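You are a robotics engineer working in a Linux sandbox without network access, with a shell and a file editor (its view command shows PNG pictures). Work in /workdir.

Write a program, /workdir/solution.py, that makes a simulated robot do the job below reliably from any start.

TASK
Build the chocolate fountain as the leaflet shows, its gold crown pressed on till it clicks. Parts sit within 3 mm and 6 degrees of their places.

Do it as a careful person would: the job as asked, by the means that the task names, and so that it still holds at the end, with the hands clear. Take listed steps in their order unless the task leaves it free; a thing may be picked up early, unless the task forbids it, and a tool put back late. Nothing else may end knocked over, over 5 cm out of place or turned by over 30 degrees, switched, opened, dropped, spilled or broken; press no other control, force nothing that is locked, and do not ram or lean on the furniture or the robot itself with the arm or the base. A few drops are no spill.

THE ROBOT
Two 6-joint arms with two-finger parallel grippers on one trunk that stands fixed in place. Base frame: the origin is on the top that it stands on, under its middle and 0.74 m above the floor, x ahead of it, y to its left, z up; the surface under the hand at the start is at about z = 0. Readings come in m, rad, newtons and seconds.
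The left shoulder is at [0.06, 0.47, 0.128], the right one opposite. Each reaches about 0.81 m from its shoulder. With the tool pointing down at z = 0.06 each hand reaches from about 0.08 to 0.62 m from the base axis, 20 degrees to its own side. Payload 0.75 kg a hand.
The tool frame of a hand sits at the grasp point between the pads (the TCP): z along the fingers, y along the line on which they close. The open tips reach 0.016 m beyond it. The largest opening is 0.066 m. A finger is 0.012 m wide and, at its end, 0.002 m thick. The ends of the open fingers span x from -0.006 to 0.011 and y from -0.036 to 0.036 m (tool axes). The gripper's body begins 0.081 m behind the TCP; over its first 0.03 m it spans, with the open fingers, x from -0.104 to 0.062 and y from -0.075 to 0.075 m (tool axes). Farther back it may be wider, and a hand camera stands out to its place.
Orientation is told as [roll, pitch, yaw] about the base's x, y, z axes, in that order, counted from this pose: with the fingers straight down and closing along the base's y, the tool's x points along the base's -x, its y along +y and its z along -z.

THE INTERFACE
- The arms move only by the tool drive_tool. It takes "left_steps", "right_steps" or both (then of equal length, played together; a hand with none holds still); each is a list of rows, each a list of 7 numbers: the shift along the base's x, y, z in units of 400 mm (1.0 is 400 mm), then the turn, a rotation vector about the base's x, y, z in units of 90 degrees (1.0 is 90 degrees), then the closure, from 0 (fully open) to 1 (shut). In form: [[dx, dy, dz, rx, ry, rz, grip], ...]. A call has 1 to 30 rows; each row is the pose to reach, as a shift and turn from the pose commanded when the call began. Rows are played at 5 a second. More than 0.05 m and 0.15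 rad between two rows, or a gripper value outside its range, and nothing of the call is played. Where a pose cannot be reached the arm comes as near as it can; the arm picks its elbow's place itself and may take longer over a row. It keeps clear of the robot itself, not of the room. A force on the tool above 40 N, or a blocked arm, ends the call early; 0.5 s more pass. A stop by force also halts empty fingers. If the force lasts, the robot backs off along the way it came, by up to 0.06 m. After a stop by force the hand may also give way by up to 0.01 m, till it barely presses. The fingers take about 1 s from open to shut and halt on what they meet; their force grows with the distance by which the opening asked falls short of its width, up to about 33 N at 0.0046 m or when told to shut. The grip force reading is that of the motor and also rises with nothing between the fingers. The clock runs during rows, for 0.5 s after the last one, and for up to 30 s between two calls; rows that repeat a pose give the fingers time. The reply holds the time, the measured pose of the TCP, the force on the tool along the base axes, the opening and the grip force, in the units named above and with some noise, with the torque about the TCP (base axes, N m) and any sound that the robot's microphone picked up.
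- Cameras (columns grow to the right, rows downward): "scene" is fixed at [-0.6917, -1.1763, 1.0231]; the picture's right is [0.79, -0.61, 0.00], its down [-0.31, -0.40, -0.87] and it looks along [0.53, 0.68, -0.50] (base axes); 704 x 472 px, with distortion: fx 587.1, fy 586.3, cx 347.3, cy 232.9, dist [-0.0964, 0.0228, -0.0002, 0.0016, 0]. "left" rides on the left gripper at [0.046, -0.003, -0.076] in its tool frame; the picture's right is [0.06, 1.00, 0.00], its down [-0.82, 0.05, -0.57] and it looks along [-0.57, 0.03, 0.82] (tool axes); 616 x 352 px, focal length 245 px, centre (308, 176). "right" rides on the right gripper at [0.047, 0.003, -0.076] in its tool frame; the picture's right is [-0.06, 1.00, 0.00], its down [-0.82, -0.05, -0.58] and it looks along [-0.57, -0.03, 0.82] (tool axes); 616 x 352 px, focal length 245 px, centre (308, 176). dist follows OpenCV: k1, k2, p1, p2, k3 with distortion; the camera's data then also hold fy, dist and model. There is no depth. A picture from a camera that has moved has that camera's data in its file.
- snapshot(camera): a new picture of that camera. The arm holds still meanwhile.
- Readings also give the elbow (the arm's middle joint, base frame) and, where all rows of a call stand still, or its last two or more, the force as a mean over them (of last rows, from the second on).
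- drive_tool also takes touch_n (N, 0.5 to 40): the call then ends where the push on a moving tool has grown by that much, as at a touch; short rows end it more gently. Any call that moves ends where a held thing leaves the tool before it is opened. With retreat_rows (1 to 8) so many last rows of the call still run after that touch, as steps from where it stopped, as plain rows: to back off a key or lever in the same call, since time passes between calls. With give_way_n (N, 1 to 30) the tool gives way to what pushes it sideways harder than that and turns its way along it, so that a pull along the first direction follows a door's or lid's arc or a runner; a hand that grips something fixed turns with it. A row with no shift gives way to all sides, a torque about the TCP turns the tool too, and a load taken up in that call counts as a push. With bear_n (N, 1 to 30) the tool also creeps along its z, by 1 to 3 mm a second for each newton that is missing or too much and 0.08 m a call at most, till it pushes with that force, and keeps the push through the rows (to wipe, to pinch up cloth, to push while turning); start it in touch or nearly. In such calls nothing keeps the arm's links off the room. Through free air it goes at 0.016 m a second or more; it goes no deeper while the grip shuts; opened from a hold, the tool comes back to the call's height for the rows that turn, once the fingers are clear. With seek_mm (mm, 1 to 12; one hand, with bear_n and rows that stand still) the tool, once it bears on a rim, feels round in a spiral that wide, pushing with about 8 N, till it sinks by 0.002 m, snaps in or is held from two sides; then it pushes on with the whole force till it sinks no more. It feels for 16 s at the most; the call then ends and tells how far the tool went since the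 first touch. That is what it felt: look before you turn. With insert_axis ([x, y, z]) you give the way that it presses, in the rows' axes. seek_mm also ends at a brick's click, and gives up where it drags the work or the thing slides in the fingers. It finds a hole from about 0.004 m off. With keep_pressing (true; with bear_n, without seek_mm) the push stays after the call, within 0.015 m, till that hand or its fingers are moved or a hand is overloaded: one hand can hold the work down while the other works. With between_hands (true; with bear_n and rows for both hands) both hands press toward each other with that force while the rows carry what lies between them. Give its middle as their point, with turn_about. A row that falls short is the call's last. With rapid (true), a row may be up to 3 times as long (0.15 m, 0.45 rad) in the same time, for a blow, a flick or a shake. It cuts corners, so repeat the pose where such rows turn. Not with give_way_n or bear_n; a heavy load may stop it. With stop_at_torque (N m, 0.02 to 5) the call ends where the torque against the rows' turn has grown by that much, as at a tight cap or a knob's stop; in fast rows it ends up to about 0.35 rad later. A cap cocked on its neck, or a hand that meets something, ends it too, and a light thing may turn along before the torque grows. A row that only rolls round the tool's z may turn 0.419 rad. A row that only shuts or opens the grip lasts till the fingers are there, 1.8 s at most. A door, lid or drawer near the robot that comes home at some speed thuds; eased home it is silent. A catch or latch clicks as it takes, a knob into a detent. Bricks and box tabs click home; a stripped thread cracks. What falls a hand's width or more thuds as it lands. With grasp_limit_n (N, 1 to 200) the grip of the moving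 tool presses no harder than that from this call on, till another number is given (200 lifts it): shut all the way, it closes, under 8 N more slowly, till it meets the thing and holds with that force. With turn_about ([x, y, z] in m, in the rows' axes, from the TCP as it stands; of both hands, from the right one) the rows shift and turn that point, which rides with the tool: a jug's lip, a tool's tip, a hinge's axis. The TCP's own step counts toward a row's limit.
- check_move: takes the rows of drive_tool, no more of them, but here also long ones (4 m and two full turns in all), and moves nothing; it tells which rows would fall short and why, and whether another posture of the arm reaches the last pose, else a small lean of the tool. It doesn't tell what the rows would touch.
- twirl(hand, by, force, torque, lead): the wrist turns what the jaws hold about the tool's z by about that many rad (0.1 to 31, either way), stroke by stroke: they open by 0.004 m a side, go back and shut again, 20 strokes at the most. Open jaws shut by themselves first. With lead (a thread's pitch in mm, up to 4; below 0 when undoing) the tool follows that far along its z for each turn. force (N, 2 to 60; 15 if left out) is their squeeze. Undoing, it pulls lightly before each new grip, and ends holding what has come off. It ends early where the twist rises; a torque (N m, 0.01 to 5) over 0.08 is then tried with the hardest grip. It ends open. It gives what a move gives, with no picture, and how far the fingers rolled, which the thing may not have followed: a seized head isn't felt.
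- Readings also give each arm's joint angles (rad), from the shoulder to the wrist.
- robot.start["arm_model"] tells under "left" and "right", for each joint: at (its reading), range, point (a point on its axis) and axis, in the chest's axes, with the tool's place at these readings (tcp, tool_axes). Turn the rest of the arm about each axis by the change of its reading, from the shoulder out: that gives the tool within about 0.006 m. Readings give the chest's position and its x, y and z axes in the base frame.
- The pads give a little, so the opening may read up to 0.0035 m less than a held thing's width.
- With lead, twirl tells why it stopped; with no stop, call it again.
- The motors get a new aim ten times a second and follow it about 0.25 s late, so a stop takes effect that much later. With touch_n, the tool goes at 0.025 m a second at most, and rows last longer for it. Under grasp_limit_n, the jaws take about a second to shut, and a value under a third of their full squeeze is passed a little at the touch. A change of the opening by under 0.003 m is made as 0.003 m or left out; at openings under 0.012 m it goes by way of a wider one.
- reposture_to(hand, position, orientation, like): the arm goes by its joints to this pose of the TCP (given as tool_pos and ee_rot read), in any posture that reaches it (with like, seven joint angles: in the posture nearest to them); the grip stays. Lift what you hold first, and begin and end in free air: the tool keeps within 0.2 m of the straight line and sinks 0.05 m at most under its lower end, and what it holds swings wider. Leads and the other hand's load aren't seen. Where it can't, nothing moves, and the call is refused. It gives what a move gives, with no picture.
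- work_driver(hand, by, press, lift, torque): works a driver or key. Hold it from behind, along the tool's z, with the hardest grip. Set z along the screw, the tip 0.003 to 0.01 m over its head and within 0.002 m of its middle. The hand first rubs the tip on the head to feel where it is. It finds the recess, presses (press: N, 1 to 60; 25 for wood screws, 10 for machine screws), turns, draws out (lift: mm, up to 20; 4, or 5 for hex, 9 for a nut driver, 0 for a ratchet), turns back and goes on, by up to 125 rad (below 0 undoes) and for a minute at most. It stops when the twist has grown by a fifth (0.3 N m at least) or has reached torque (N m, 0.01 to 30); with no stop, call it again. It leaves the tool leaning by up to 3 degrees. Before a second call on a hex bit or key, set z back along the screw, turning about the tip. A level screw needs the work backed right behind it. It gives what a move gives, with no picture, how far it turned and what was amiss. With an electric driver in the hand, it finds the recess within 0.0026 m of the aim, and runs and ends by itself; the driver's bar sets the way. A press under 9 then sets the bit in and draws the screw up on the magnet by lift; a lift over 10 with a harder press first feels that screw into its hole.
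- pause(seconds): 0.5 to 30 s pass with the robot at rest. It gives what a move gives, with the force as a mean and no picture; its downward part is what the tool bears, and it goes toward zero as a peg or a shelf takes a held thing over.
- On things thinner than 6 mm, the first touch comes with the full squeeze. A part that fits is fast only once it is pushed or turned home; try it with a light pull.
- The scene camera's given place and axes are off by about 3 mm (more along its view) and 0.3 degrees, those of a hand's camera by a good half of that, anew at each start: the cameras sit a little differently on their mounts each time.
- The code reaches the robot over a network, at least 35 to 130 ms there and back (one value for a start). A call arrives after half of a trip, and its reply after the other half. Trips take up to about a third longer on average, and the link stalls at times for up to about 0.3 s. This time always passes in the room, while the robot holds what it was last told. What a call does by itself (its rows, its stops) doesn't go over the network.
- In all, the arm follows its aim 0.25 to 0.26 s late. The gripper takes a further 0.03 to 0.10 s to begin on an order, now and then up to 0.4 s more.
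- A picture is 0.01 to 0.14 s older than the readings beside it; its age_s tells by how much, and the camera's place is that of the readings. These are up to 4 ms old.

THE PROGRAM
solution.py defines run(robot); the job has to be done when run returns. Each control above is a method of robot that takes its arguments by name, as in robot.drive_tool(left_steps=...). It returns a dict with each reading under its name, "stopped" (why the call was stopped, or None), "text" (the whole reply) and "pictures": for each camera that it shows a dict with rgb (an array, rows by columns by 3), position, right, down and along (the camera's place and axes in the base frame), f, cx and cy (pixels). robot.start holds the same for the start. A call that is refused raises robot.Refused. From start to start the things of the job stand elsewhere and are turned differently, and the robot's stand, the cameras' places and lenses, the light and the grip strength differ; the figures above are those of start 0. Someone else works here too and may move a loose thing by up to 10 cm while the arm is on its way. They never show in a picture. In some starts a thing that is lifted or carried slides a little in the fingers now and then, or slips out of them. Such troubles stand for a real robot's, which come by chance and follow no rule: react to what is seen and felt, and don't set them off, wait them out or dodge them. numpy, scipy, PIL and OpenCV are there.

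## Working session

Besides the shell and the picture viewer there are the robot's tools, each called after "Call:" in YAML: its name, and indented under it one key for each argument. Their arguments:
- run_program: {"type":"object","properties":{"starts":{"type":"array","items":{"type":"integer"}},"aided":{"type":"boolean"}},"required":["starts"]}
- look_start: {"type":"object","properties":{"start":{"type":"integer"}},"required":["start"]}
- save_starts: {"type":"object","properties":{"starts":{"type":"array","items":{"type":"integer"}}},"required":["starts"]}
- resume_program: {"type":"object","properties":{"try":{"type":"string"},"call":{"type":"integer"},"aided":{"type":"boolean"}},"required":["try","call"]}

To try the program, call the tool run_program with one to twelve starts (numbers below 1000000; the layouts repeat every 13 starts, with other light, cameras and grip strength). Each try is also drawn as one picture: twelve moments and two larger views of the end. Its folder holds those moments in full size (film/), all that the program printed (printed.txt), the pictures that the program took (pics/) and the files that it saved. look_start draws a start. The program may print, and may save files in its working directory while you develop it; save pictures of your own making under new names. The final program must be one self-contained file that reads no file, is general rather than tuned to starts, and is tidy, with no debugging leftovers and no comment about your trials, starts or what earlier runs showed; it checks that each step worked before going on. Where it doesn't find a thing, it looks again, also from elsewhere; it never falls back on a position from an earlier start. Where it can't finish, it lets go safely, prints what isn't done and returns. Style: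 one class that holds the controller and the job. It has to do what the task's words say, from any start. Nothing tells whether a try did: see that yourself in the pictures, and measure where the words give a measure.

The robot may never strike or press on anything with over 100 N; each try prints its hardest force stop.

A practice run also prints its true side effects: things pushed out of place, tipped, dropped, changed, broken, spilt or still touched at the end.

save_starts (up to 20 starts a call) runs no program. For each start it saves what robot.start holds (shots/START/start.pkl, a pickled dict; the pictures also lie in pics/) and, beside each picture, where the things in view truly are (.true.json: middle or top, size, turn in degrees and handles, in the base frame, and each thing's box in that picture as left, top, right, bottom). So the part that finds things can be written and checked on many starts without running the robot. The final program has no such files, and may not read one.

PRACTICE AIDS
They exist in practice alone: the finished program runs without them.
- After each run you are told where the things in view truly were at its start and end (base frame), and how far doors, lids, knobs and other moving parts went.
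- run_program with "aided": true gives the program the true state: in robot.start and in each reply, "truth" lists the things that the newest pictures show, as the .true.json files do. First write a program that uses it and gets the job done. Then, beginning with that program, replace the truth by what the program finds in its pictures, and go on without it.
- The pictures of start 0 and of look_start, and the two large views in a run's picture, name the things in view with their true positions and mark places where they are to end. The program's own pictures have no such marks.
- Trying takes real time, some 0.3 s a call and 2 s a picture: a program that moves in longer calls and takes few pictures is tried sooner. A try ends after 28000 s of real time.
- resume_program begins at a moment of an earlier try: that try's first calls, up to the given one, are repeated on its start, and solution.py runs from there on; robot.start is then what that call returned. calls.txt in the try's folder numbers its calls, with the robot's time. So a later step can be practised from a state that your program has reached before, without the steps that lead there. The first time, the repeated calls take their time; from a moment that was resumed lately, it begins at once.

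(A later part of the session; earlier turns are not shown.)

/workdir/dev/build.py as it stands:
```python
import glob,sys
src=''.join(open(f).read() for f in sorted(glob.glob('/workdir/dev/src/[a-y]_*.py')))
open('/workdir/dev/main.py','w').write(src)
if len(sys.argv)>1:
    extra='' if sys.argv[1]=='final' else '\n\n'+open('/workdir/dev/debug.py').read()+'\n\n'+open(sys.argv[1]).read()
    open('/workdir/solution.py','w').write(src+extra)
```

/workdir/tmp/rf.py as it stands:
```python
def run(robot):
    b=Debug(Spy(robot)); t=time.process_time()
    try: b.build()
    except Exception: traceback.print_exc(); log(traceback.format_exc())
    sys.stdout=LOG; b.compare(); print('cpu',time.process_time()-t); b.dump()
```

Call:
run_program:
  starts: [207,208,209,210,211,212,213,214,215,216,217,218]

```text
start 207: the program ran to its end; ended at 782 s after 884 calls; force stops 0; side effects: none; picture: runs/036_start207/film.png
truly, at the start (base frame, m): fountain basin middle [0.206, 0.284, 0.018], turned 14.0 degrees; auger middle [0.301, 0.483, 0.093], turned -95.0 degrees; fountain column middle [0.398, 0.372, 0.078], turned -65.0 degrees; large fountain tier middle [0.255, -0.143, 0.017], turned -77.0 degrees; medium fountain tier middle [0.549, -0.395, 0.016], turned 27.0 degrees; small fountain tier middle [0.43, -0.149, 0.014], turned 75.0 degrees; auger guide middle [0.168, -0.381, 0.017], turned -130.0 degrees; fountain crown middle [0.318, -0.291, 0.013], turned 130.0 degrees; fountain base middle [0.325, 0.05, 0.058], turned -90.0 degrees; fountain leaflet middle [0.555, 0.272, 0.133], turned -90.0 degrees; auger holder middle [0.301, 0.483, 0.017], turned -95.0 degrees
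truly, at the end (base frame, m): fountain basin middle [0.325, 0.05, 0.088], turned 41.0 degrees; fountain column middle [0.326, 0.049, 0.152], turned -156.0 degrees; large fountain tier middle [0.326, 0.049, 0.129], turned -149.0 degrees; medium fountain tier middle [0.326, 0.049, 0.166], turned 157.0 degrees; small fountain tier middle [0.326, 0.049, 0.199], turned 21.0 degrees; auger guide middle [0.325, 0.049, 0.243], turned 147.0 degrees; fountain crown middle [0.326, 0.049, 0.232], turned -39.0 degrees; auger holder middle [0.298, 0.481, 0.017], turned -95.0 degrees; fountain leaflet middle [0.555, 0.272, 0.133], turned -90.0 degrees; rose bush middle [0.28, 0.66, 0.033], turned -90.0 degrees; rose bush middle [0.215, 0.66, 0.033], turned -90.0 degrees; podium middle [0.355, 0.66, 0.023], turned -90.0 degrees
Trouble with the crown: the crown cannot be put on as it is held
Trouble with the guide: the guide cannot be put on as it is held
The fountain is built and its crown has clicked.

start 208: the program ran to its end; ended at 710 s after 703 calls; force stops 0; side effects: none; picture: runs/036_start208/film.png
truly, at the start (base frame, m): fountain basin middle [0.345, 0.249, 0.018], turned -85.0 degrees; auger middle [0.189, 0.402, 0.093], turned -88.0 degrees; fountain column middle [0.132, 0.208, 0.078], turned 180.0 degrees; large fountain tier middle [0.279, -0.175, 0.017], turned -81.0 degrees; medium fountain tier middle [0.271, -0.334, 0.016], turned 89.0 degrees; small fountain tier middle [0.485, -0.17, 0.014], turned -71.0 degrees; auger guide middle [0.483, -0.284, 0.017], turned -136.0 degrees; fountain crown middle [0.2, 0.016, 0.013], turned 160.0 degrees; fountain base middle [0.375, 0.0, 0.058], turned -90.0 degrees; fountain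 leaflet middle [0.56, 0.327, 0.133], turned -91.0 degrees; auger holder middle [0.189, 0.402, 0.017], turned -88.0 degrees
truly, at the end (base frame, m): fountain basin middle [0.375, 0.0, 0.088], turned -139.0 degrees; fountain column middle [0.375, 0.0, 0.152], turned 148.0 degrees; large fountain tier middle [0.375, 0.0, 0.129], turned -154.0 degrees; medium fountain tier middle [0.375, 0.0, 0.166], turned -177.0 degrees; small fountain tier middle [0.375, 0.0, 0.199], turned -80.0 degrees; auger guide middle [0.375, 0.0, 0.243], turned 169.0 degrees; fountain crown middle [0.375, 0.0, 0.232], turned 156.0 degrees; auger holder middle [0.189, 0.403, 0.017], turned -88.0 degrees; rose bush middle [0.265, 0.61, 0.033], turned -90.0 degrees; rose bush middle [0.33, 0.61, 0.033], turned -90.0 degrees; fountain leaflet middle [0.56, 0.327, 0.133], turned -91.0 degrees; podium middle [0.405, 0.61, 0.023], turned -90.0 degrees; parts holder middle [0.338, 0.67, 0.009], turned -90.0 degrees; blue racehorse middle [0.26, 0.715, 0.038], turned -90.0 degrees; purple racehorse middle [0.31, 0.715, 0.038], turned -90.0 degrees; red racehorse middle [0.36, 0.715, 0.038], turned -90.0 degrees
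The fountain is built and its crown has clicked.

start 209: the program ran to its end; ended at 751 s after 715 calls; force stops 0; side effects: none; picture: runs/036_start209/film.png
truly, at the start (base frame, m): fountain basin middle [0.217, 0.223, 0.018], turned -105.0 degrees; auger middle [0.219, 0.389, 0.093], turned -93.0 degrees; fountain column middle [0.409, 0.449, 0.078], turned 158.0 degrees; large fountain tier middle [0.234, -0.208, 0.017], turned 36.0 degrees; medium fountain tier middle [0.312, -0.419, 0.016], turned 34.0 degrees; small fountain tier middle [0.451, -0.156, 0.014], turned -176.0 degrees; auger guide middle [0.474, -0.485, 0.017], turned -7.0 degrees; fountain crown middle [0.485, -0.307, 0.013], turned -177.0 degrees; fountain base middle [0.375, 0.0, 0.058], turned -90.0 degrees; fountain leaflet middle [0.624, 0.157, 0.133], turned -92.0 degrees; auger holder middle [0.219, 0.389, 0.017], turned -93.0 degrees
truly, at the end (base frame, m): fountain basin middle [0.375, 0.0, 0.088], turned -145.0 degrees; fountain column middle [0.376, 0.0, 0.152], turned 53.0 degrees; large fountain tier middle [0.375, -0.001, 0.129], turned -36.0 degrees; medium fountain tier middle [0.376, 0.0, 0.166], turned -10.0 degrees; small fountain tier middle [0.376, 0.0, 0.199], turned 145.0 degrees; auger guide middle [0.376, 0.0, 0.243], turned 142.0 degrees; fountain crown middle [0.376, 0.0, 0.232], turned -60.0 degrees; auger holder middle [0.215, 0.387, 0.017], turned -93.0 degrees; rose bush middle [0.265, 0.61, 0.033], turned -90.0 degrees; rose bush middle [0.33, 0.61, 0.033], turned -90.0 degrees; podium middle [0.405, 0.61, 0.023], turned -90.0 degrees; parts holder middle [0.338, 0.67, 0.009], turned -90.0 degrees; blue racehorse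 middle [0.26, 0.715, 0.038], turned -90.0 degrees; purple racehorse middle [0.31, 0.715, 0.038], turned -90.0 degrees; red racehorse middle [0.36, 0.715, 0.038], turned -90.0 degrees
Trouble with the small tier: the small tier is not where it was
The fountain is built and its crown has clicked.

start 210: the program ran to its end; ended at 692 s after 687 calls; force stops 0; side effects: none; picture: runs/036_start210/film.png
truly, at the start (base frame, m): fountain basin middle [0.17, 0.083, 0.018], turned 175.0 degrees; auger middle [0.175, 0.282, 0.093], turned -86.0 degrees; fountain column middle [0.358, 0.35, 0.078], turned -17.0 degrees; large fountain tier middle [0.246, -0.38, 0.017], turned -91.0 degrees; medium fountain tier middle [0.489, -0.549, 0.016], turned -26.0 degrees; small fountain tier middle [0.448, -0.329, 0.014], turned 139.0 degrees; auger guide middle [0.622, -0.156, 0.017], turned -85.0 degrees; fountain crown middle [0.154, -0.142, 0.013], turned -48.0 degrees; fountain base middle [0.375, -0.1, 0.058], turned -90.0 degrees; fountain leaflet middle [0.56, 0.221, 0.133], turned -90.0 degrees; auger holder middle [0.175, 0.282, 0.017], turned -86.0 degrees
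truly, at the end (base frame, m): fountain basin middle [0.376, -0.1, 0.088], turned 138.0 degrees; fountain column middle [0.376, -0.1, 0.152], turned -102.0 degrees; large fountain tier middle [0.376, -0.1, 0.129], turned -30.0 degrees; medium fountain tier middle [0.376, -0.1, 0.166], turned 82.0 degrees; small fountain tier middle [0.376, -0.1, 0.199], turned -163.0 degrees; auger guide middle [0.376, -0.101, 0.243], turned -68.0 degrees; fountain crown middle [0.376, -0.1, 0.232], turned -31.0 degrees; rose bush middle [0.265, 0.51, 0.033], turned -90.0 degrees; rose bush middle [0.33, 0.51, 0.033], turned -90.0 degrees; podium middle [0.405, 0.51, 0.023], turned -90.0 degrees; auger holder middle [0.172, 0.283, 0.017], turned -86.0 degrees; blue racehorse middle [0.26, 0.615, 0.038], turned -90.0 degrees; purple racehorse middle [0.31, 0.615, 0.038], turned -90.0 degrees; parts holder middle [0.338, 0.57, 0.009], turned -90.0 degrees; red racehorse middle [0.36, 0.615, 0.038], turned -90.0 degrees; yellow racehorse middle [0.41, 0.615, 0.038], turned -90.0 degrees
The fountain is built and its crown has clicked.

start 211: the program ran to its end; ended at 720 s after 699 calls; force stops 0; side effects: none; picture: runs/036_start211/film.png
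truly, at the start (base frame, m): fountain basin middle [0.292, 0.222, 0.018], turned 93.0 degrees; auger middle [0.123, 0.263, 0.093], turned -81.0 degrees; fountain column middle [0.375, 0.506, 0.078], turned -112.0 degrees; large fountain tier middle [0.229, -0.192, 0.017], turned -88.0 degrees; medium fountain tier middle [0.22, -0.38, 0.016], turned 48.0 degrees; small fountain tier middle [0.387, -0.178, 0.014], turned 56.0 degrees; auger guide middle [0.517, -0.28, 0.017], turned -113.0 degrees; fountain crown middle [0.481, -0.403, 0.013], turned 120.0 degrees; fountain base middle [0.275, 0.0, 0.058], turned -90.0 degrees; fountain leaflet middle [0.533, 0.239, 0.133], turned -88.0 degrees; auger holder middle [0.123, 0.263, 0.017], turned -81.0 degrees
truly, at the end (base frame, m): fountain basin middle [0.275, -0.001, 0.088], turned 119.0 degrees; fountain column middle [0.275, 0.0, 0.152], turned 121.0 degrees; large fountain tier middle [0.275, 0.0, 0.129], turned -164.0 degrees; medium fountain tier middle [0.275, -0.001, 0.166], turned 29.0 degrees; small fountain tier middle [0.275, 0.0, 0.199], turned 39.0 degrees; auger guide middle [0.274, 0.0, 0.243], turned -103.0 degrees; fountain crown middle [0.275, 0.0, 0.232], turned 145.0 degrees; rose bush middle [0.23, 0.61, 0.033], turned -90.0 degrees; podium middle [0.305, 0.61, 0.023], turned -90.0 degrees; rose bush middle [0.165, 0.61, 0.033], turned -90.0 degrees; auger holder middle [0.122, 0.266, 0.017], turned -81.0 degrees; fountain leaflet middle [0.533, 0.239, 0.133], turned -88.0 degrees; parts holder middle [0.238, 0.67, 0.009], turned -90.0 degrees; red racehorse middle [0.26, 0.715, 0.038], turned -90.0 degrees; yellow racehorse middle [0.31, 0.715, 0.038], turned -90.0 degrees; purple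 racehorse middle [0.21, 0.715, 0.038], turned -90.0 degrees
The fountain is built and its crown has clicked.

start 212: the program ran to its end; ended at 758 s after 731 calls; force stops 0; side effects: none; picture: runs/036_start212/film.png
truly, at the start (base frame, m): fountain basin middle [0.224, 0.26, 0.018], turned 179.0 degrees; auger middle [0.294, 0.444, 0.093], turned -119.0 degrees; fountain column middle [0.377, 0.276, 0.078], turned -116.0 degrees; large fountain tier middle [0.151, -0.063, 0.017], turned -97.0 degrees; medium fountain tier middle [0.14, -0.235, 0.016], turned -153.0 degrees; small fountain tier middle [0.513, -0.079, 0.014], turned 97.0 degrees; auger guide middle [0.274, -0.481, 0.017], turned -113.0 degrees; fountain crown middle [0.306, -0.161, 0.013], turned 135.0 degrees; fountain base middle [0.325, 0.05, 0.058], turned -90.0 degrees; fountain leaflet middle [0.561, 0.252, 0.133], turned -92.0 degrees; auger holder middle [0.294, 0.444, 0.017], turned -119.0 degrees
truly, at the end (base frame, m): fountain basin middle [0.325, 0.049, 0.088], turned 134.0 degrees; fountain column middle [0.325, 0.049, 0.152], turned -102.0 degrees; large fountain tier middle [0.325, 0.049, 0.129], turned -148.0 degrees; medium fountain tier middle [0.325, 0.049, 0.166], turned 122.0 degrees; small fountain tier middle [0.325, 0.049, 0.199], turned 79.0 degrees; auger guide middle [0.325, 0.048, 0.243], turned 22.0 degrees; fountain crown middle [0.325, 0.049, 0.232], turned 50.0 degrees; rose bush middle [0.28, 0.66, 0.033], turned -90.0 degrees; fountain leaflet middle [0.561, 0.252, 0.133], turned -92.0 degrees; rose bush middle [0.215, 0.66, 0.033], turned -90.0 degrees; podium middle [0.355, 0.66, 0.023], turned -90.0 degrees
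Trouble with the large tier: the large tier is not to be made out in the fingers
The fountain is built and its crown has clicked.

start 213: the program ran to its end; ended at 701 s after 692 calls; force stops 0; side effects: none; picture: runs/036_start213/film.png
truly, at the start (base frame, m): fountain basin middle [0.387, 0.178, 0.018], turned 179.0 degrees; auger middle [0.325, 0.356, 0.093], turned -112.0 degrees; fountain column middle [0.194, 0.11, 0.078], turned -81.0 degrees; large fountain tier middle [0.272, -0.233, 0.017], turned 173.0 degrees; medium fountain tier middle [0.222, -0.468, 0.016], turned -167.0 degrees; small fountain tier middle [0.48, -0.401, 0.014], turned -2.0 degrees; auger guide middle [0.573, -0.125, 0.017], turned 109.0 degrees; fountain crown middle [0.443, -0.206, 0.013], turned 51.0 degrees; fountain base middle [0.375, -0.05, 0.058], turned -90.0 degrees; fountain leaflet middle [0.631, 0.173, 0.133], turned -91.0 degrees; auger holder middle [0.325, 0.356, 0.017], turned -112.0 degrees
truly, at the end (base frame, m): fountain basin middle [0.375, -0.049, 0.088], turned 125.0 degrees; fountain column middle [0.375, -0.05, 0.152], turned -104.0 degrees; large fountain tier middle [0.375, -0.05, 0.129], turned 98.0 degrees; medium fountain tier middle [0.375, -0.05, 0.166], turned 123.0 degrees; small fountain tier middle [0.375, -0.05, 0.199], turned 12.0 degrees; auger guide middle [0.375, -0.05, 0.243], turned 104.0 degrees; fountain crown middle [0.375, -0.05, 0.232], turned 35.0 degrees; auger holder middle [0.319, 0.356, 0.017], turned -112.0 degrees; rose bush middle [0.265, 0.56, 0.033], turned -90.0 degrees; rose bush middle [0.33, 0.56, 0.033], turned -90.0 degrees; podium middle [0.405, 0.56, 0.023], turned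 -90.0 degrees; parts holder middle [0.338, 0.62, 0.009], turned -90.0 degrees; yellow racehorse middle [0.41, 0.665, 0.038], turned -90.0 degrees
The fountain is built and its crown has clicked.

start 214: the program ran to its end; ended at 709 s after 712 calls; force stops 0; side effects: none; picture: runs/036_start214/film.png
truly, at the start (base frame, m): fountain basin middle [0.169, 0.098, 0.018], turned -79.0 degrees; auger middle [0.205, 0.294, 0.093], turned -123.0 degrees; fountain column middle [0.383, 0.339, 0.078], turned -41.0 degrees; large fountain tier middle [0.095, -0.179, 0.017], turned 82.0 degrees; medium fountain tier middle [0.41, -0.536, 0.016], turned 57.0 degrees; small fountain tier middle [0.449, -0.268, 0.014], turned 173.0 degrees; auger guide middle [0.236, -0.332, 0.017], turned 177.0 degrees; fountain crown middle [0.5, -0.39, 0.013], turned 6.0 degrees; rose bush middle [0.33, 0.51, 0.033], turned -90.0 degrees; podium middle [0.405, 0.51, 0.023], turned -90.0 degrees; rose bush middle [0.265, 0.51, 0.033], turned -90.0 degrees; yellow racehorse middle [0.41, 0.615, 0.038], turned -90.0 degrees; red racehorse middle [0.36, 0.615, 0.038], turned -90.0 degrees; parts holder middle [0.338, 0.57, 0.009], turned -90.0 degrees; finish banner middle [0.51, 0.57, 0.013], turned -90.0 degrees; fountain base middle [0.375, -0.1, 0.058], turned -90.0 degrees
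truly, at the end (base frame, m): fountain basin middle [0.375, -0.099, 0.088], turned -115.0 degrees; fountain column middle [0.375, -0.099, 0.152], turned -145.0 degrees; large fountain tier middle [0.375, -0.099, 0.129], turned 108.0 degrees; medium fountain tier middle [0.375, -0.099, 0.166], turned 179.0 degrees; small fountain tier middle [0.375, -0.099, 0.199], turned 156.0 degrees; auger guide middle [0.374, -0.099, 0.243], turned -115.0 degrees; fountain crown middle [0.375, -0.099, 0.232], turned -8.0 degrees; rose bush middle [0.265, 0.51, 0.033], turned -90.0 degrees; rose bush middle [0.33, 0.51, 0.033], turned -90.0 degrees; auger holder middle [0.2, 0.295, 0.017], turned -123.0 degrees; podium middle [0.405, 0.51, 0.023], turned -90.0 degrees; parts holder middle [0.338, 0.57, 0.009], turned -90.0 degrees; yellow racehorse middle [0.41, 0.615, 0.038], turned -90.0 degrees; fountain base middle [0.375, -0.1, 0.058], turned -90.0 degrees; finish banner middle [0.51, 0.57, 0.013], turned -90.0 degrees
Trouble with the crown: the crown has slipped
The fountain is built and its crown has clicked.

start 215: the program ran to its end; ended at 684 s after 722 calls; force stops 0; side effects: none; picture: runs/036_start215/film.png
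truly, at the start (base frame, m): fountain basin middle [0.312, 0.203, 0.018], turned -6.0 degrees; auger middle [0.236, 0.399, 0.093], turned -60.0 degrees; fountain column middle [0.388, 0.398, 0.078], turned 93.0 degrees; large fountain tier middle [0.288, -0.178, 0.017], turned 93.0 degrees; medium fountain tier middle [0.106, -0.274, 0.016], turned -49.0 degrees; small fountain tier middle [0.553, -0.232, 0.014], turned -13.0 degrees; auger guide middle [0.572, -0.362, 0.017], turned 146.0 degrees; fountain crown middle [0.438, -0.204, 0.013], turned -161.0 degrees; fountain base middle [0.375, 0.0, 0.058], turned -90.0 degrees; fountain leaflet middle [0.606, 0.107, 0.133], turned -90.0 degrees; auger holder middle [0.236, 0.399, 0.017], turned -60.0 degrees
truly, at the end (base frame, m): fountain basin middle [0.375, 0.001, 0.088], turned -51.0 degrees; fountain column middle [0.375, 0.001, 0.152], turned -4.0 degrees; large fountain tier middle [0.374, 0.001, 0.129], turned 16.0 degrees; medium fountain tier middle [0.374, 0.001, 0.166], turned -13.0 degrees; small fountain tier middle [0.374, 0.001, 0.199], turned -15.0 degrees; auger guide middle [0.374, 0.001, 0.243], turned 125.0 degrees; fountain crown middle [0.375, 0.001, 0.232], turned 142.0 degrees; auger holder middle [0.234, 0.397, 0.017], turned -59.0 degrees; rose bush middle [0.265, 0.61, 0.033], turned -90.0 degrees; rose bush middle [0.33, 0.61, 0.033], turned -90.0 degrees; podium middle [0.405, 0.61, 0.023], turned -90.0 degrees; parts holder middle [0.338, 0.67, 0.009], turned -90.0 degrees; blue racehorse middle [0.26, 0.715, 0.038], turned -90.0 degrees; purple racehorse middle [0.31, 0.715, 0.038], turned -90.0 degrees; red racehorse middle [0.36, 0.715, 0.038], turned -90.0 degrees
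Trouble with the guide: the guide is not where it was
The fountain is built and its crown has clicked.

start 216: the program ran to its end; ended at 721 s after 711 calls; force stops 0; side effects: none; picture: runs/036_start216/film.png
truly, at the start (base frame, m): fountain basin middle [0.242, 0.292, 0.018], turned -74.0 degrees; auger middle [0.341, 0.49, 0.093], turned -101.0 degrees; fountain column middle [0.412, 0.324, 0.078], turned 123.0 degrees; large fountain tier middle [0.192, -0.179, 0.017], turned 177.0 degrees; medium fountain tier middle [0.293, -0.391, 0.016], turned -43.0 degrees; small fountain tier middle [0.507, -0.102, 0.014], turned -141.0 degrees; auger guide middle [0.347, -0.12, 0.017], turned -127.0 degrees; fountain crown middle [0.533, -0.28, 0.013], turned 76.0 degrees; fountain base middle [0.325, 0.05, 0.058], turned -90.0 degrees; fountain leaflet middle [0.577, 0.23, 0.133], turned -92.0 degrees; auger holder middle [0.341, 0.49, 0.017], turned -101.0 degrees
truly, at the end (base frame, m): fountain basin middle [0.326, 0.05, 0.088], turned -46.0 degrees; fountain column middle [0.326, 0.05, 0.152], turned 137.0 degrees; large fountain tier middle [0.325, 0.05, 0.129], turned 94.0 degrees; medium fountain tier middle [0.326, 0.05, 0.166], turned -89.0 degrees; small fountain tier middle [0.326, 0.05, 0.199], turned -160.0 degrees; auger guide middle [0.325, 0.051, 0.243], turned 164.0 degrees; fountain crown middle [0.326, 0.05, 0.232], turned 52.0 degrees; auger holder middle [0.339, 0.49, 0.017], turned -101.0 degrees; rose bush middle [0.28, 0.66, 0.033], turned -90.0 degrees; rose bush middle [0.215, 0.66, 0.033], turned -90.0 degrees; podium middle [0.355, 0.66, 0.023], turned -90.0 degrees; fountain leaflet middle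 [0.577, 0.23, 0.133], turned -92.0 degrees
The fountain is built and its crown has clicked.

start 217: the program ran to its end; ended at 677 s after 702 calls; force stops 0; side effects: none; picture: runs/036_start217/film.png
truly, at the start (base frame, m): fountain basin middle [0.364, 0.268, 0.018], turned -76.0 degrees; auger middle [0.307, 0.472, 0.093], turned -58.0 degrees; fountain column middle [0.459, 0.474, 0.078], turned -132.0 degrees; large fountain tier middle [0.336, -0.17, 0.017], turned -85.0 degrees; medium fountain tier middle [0.285, -0.377, 0.016], turned -146.0 degrees; small fountain tier middle [0.548, -0.163, 0.014], turned 91.0 degrees; auger guide middle [0.489, -0.289, 0.017], turned -47.0 degrees; fountain crown middle [0.528, -0.013, 0.013], turned -176.0 degrees; fountain base middle [0.375, 0.05, 0.058], turned -90.0 degrees; fountain leaflet middle [0.616, 0.269, 0.133], turned -89.0 degrees; auger holder middle [0.307, 0.472, 0.017], turned -58.0 degrees
truly, at the end (base frame, m): fountain basin middle [0.375, 0.05, 0.088], turned -61.0 degrees; fountain column middle [0.375, 0.05, 0.152], turned 123.0 degrees; large fountain tier middle [0.375, 0.049, 0.129], turned -2.0 degrees; medium fountain tier middle [0.375, 0.05, 0.166], turned -50.0 degrees; small fountain tier middle [0.375, 0.05, 0.199], turned 157.0 degrees; auger guide middle [0.375, 0.05, 0.243], turned 67.0 degrees; fountain crown middle [0.375, 0.05, 0.232], turned 161.0 degrees; auger holder middle [0.305, 0.472, 0.017], turned -58.0 degrees; rose bush middle [0.265, 0.66, 0.033], turned -90.0 degrees; rose bush middle [0.33, 0.66, 0.033], turned -90.0 degrees; podium middle [0.405, 0.66, 0.023], turned -90.0 degrees; fountain leaflet middle [0.616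, 0.269, 0.133], turned -89.0 degrees
The fountain is built and its crown has clicked.

start 218: the program ran to its end; ended at 700 s after 702 calls; force stops 0; side effects: none; picture: runs/036_start218/film.png
truly, at the start (base frame, m): fountain basin middle [0.359, 0.203, 0.018], turned 78.0 degrees; auger middle [0.257, 0.406, 0.093], turned -91.0 degrees; fountain column middle [0.388, 0.39, 0.078], turned -84.0 degrees; large fountain tier middle [0.179, -0.115, 0.017], turned -48.0 degrees; medium fountain tier middle [0.218, -0.321, 0.016], turned 30.0 degrees; small fountain tier middle [0.399, -0.215, 0.014], turned 3.0 degrees; auger guide middle [0.323, -0.501, 0.017], turned 93.0 degrees; fountain crown middle [0.544, -0.377, 0.013], turned -30.0 degrees; fountain base middle [0.375, 0.0, 0.058], turned -90.0 degrees; fountain leaflet middle [0.627, 0.219, 0.133], turned -88.0 degrees; auger holder middle [0.257, 0.406, 0.017], turned -91.0 degrees
truly, at the end (base frame, m): fountain basin middle [0.375, 0.0, 0.088], turned 97.0 degrees; fountain column middle [0.375, 0.001, 0.152], turned 172.0 degrees; large fountain tier middle [0.375, 0.001, 0.129], turned -120.0 degrees; medium fountain tier middle [0.375, 0.001, 0.166], turned 104.0 degrees; small fountain tier middle [0.375, 0.0, 0.199], turned -58.0 degrees; auger guide middle [0.375, 0.0, 0.243], turned -137.0 degrees; fountain crown middle [0.375, 0.001, 0.232], turned 86.0 degrees; auger holder middle [0.253, 0.406, 0.017], turned -91.0 degrees; podium middle [0.405, 0.61, 0.023], turned -90.0 degrees; parts holder middle [0.338, 0.67, 0.009], turned -90.0 degrees
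The fountain is built and its crown has clicked.
```

View /workdir/runs/036_start207/film.png

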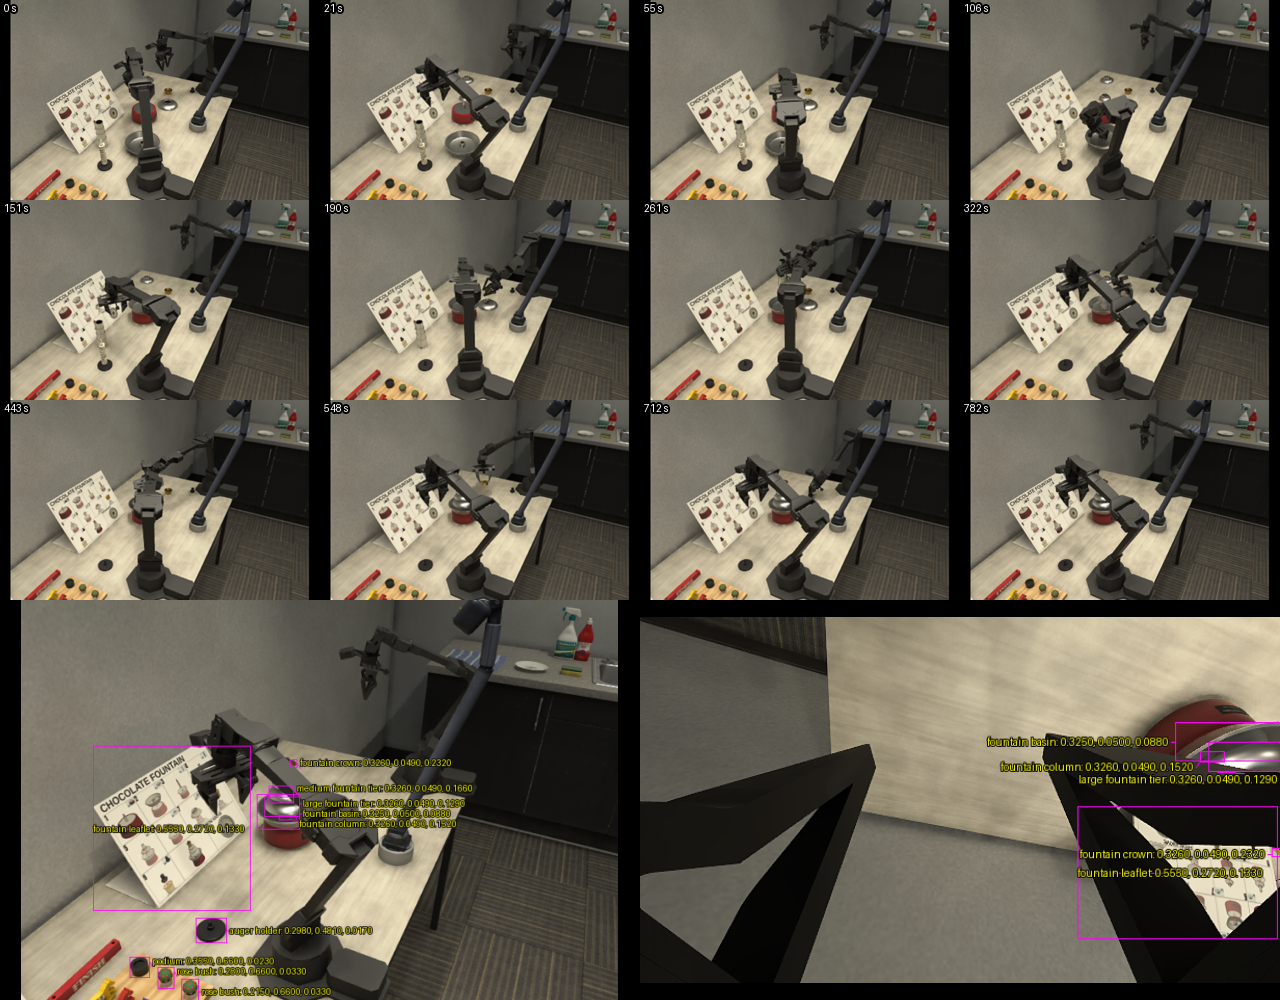

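View /workdir/runs/036_start214/film.png

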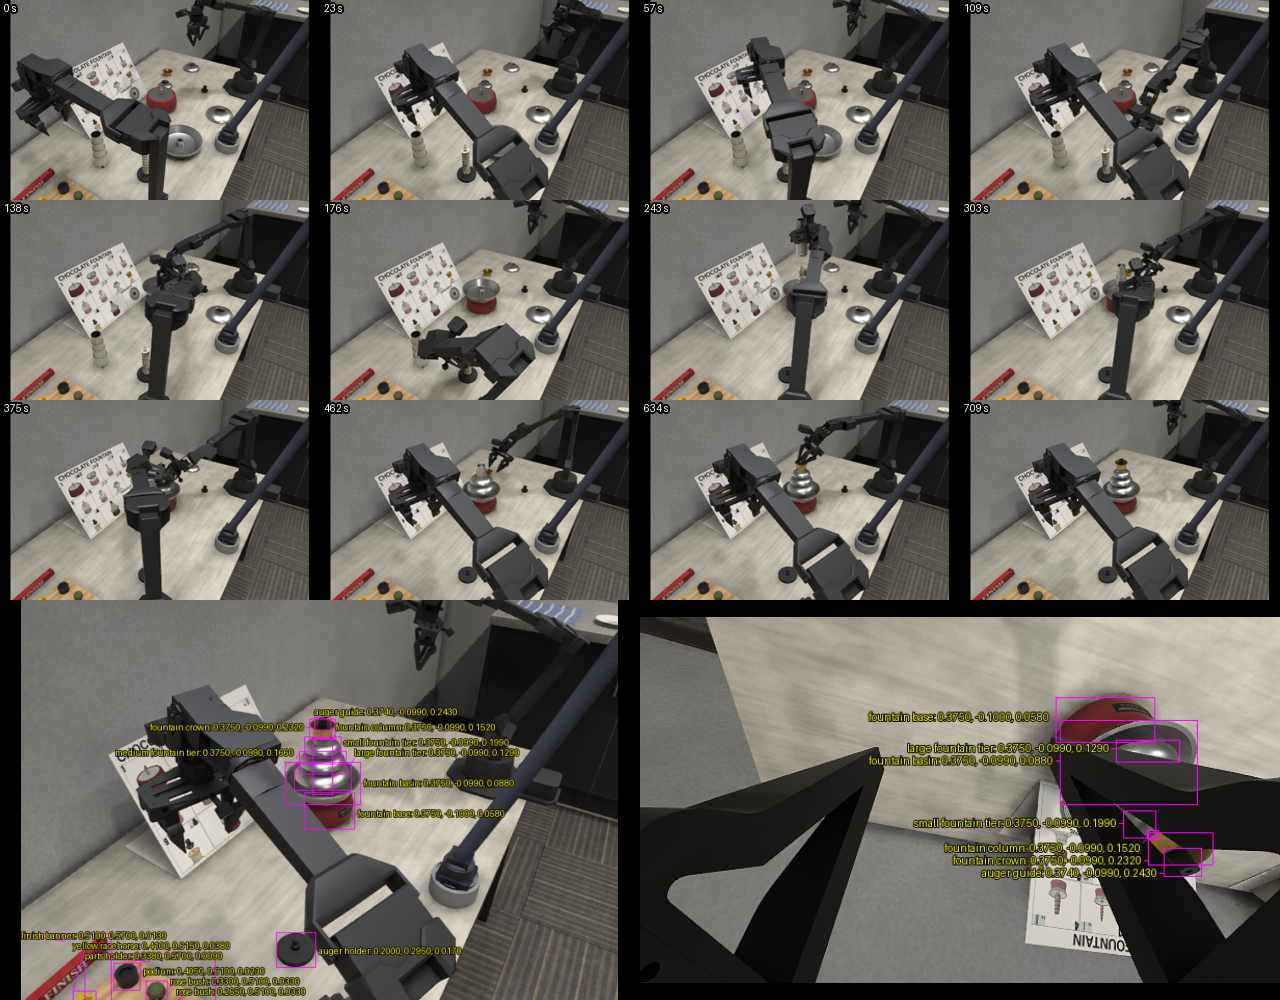

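```bash
cd /workdir && python3 dev/build.py tmp/rf.py
```

```text
(no output)
```

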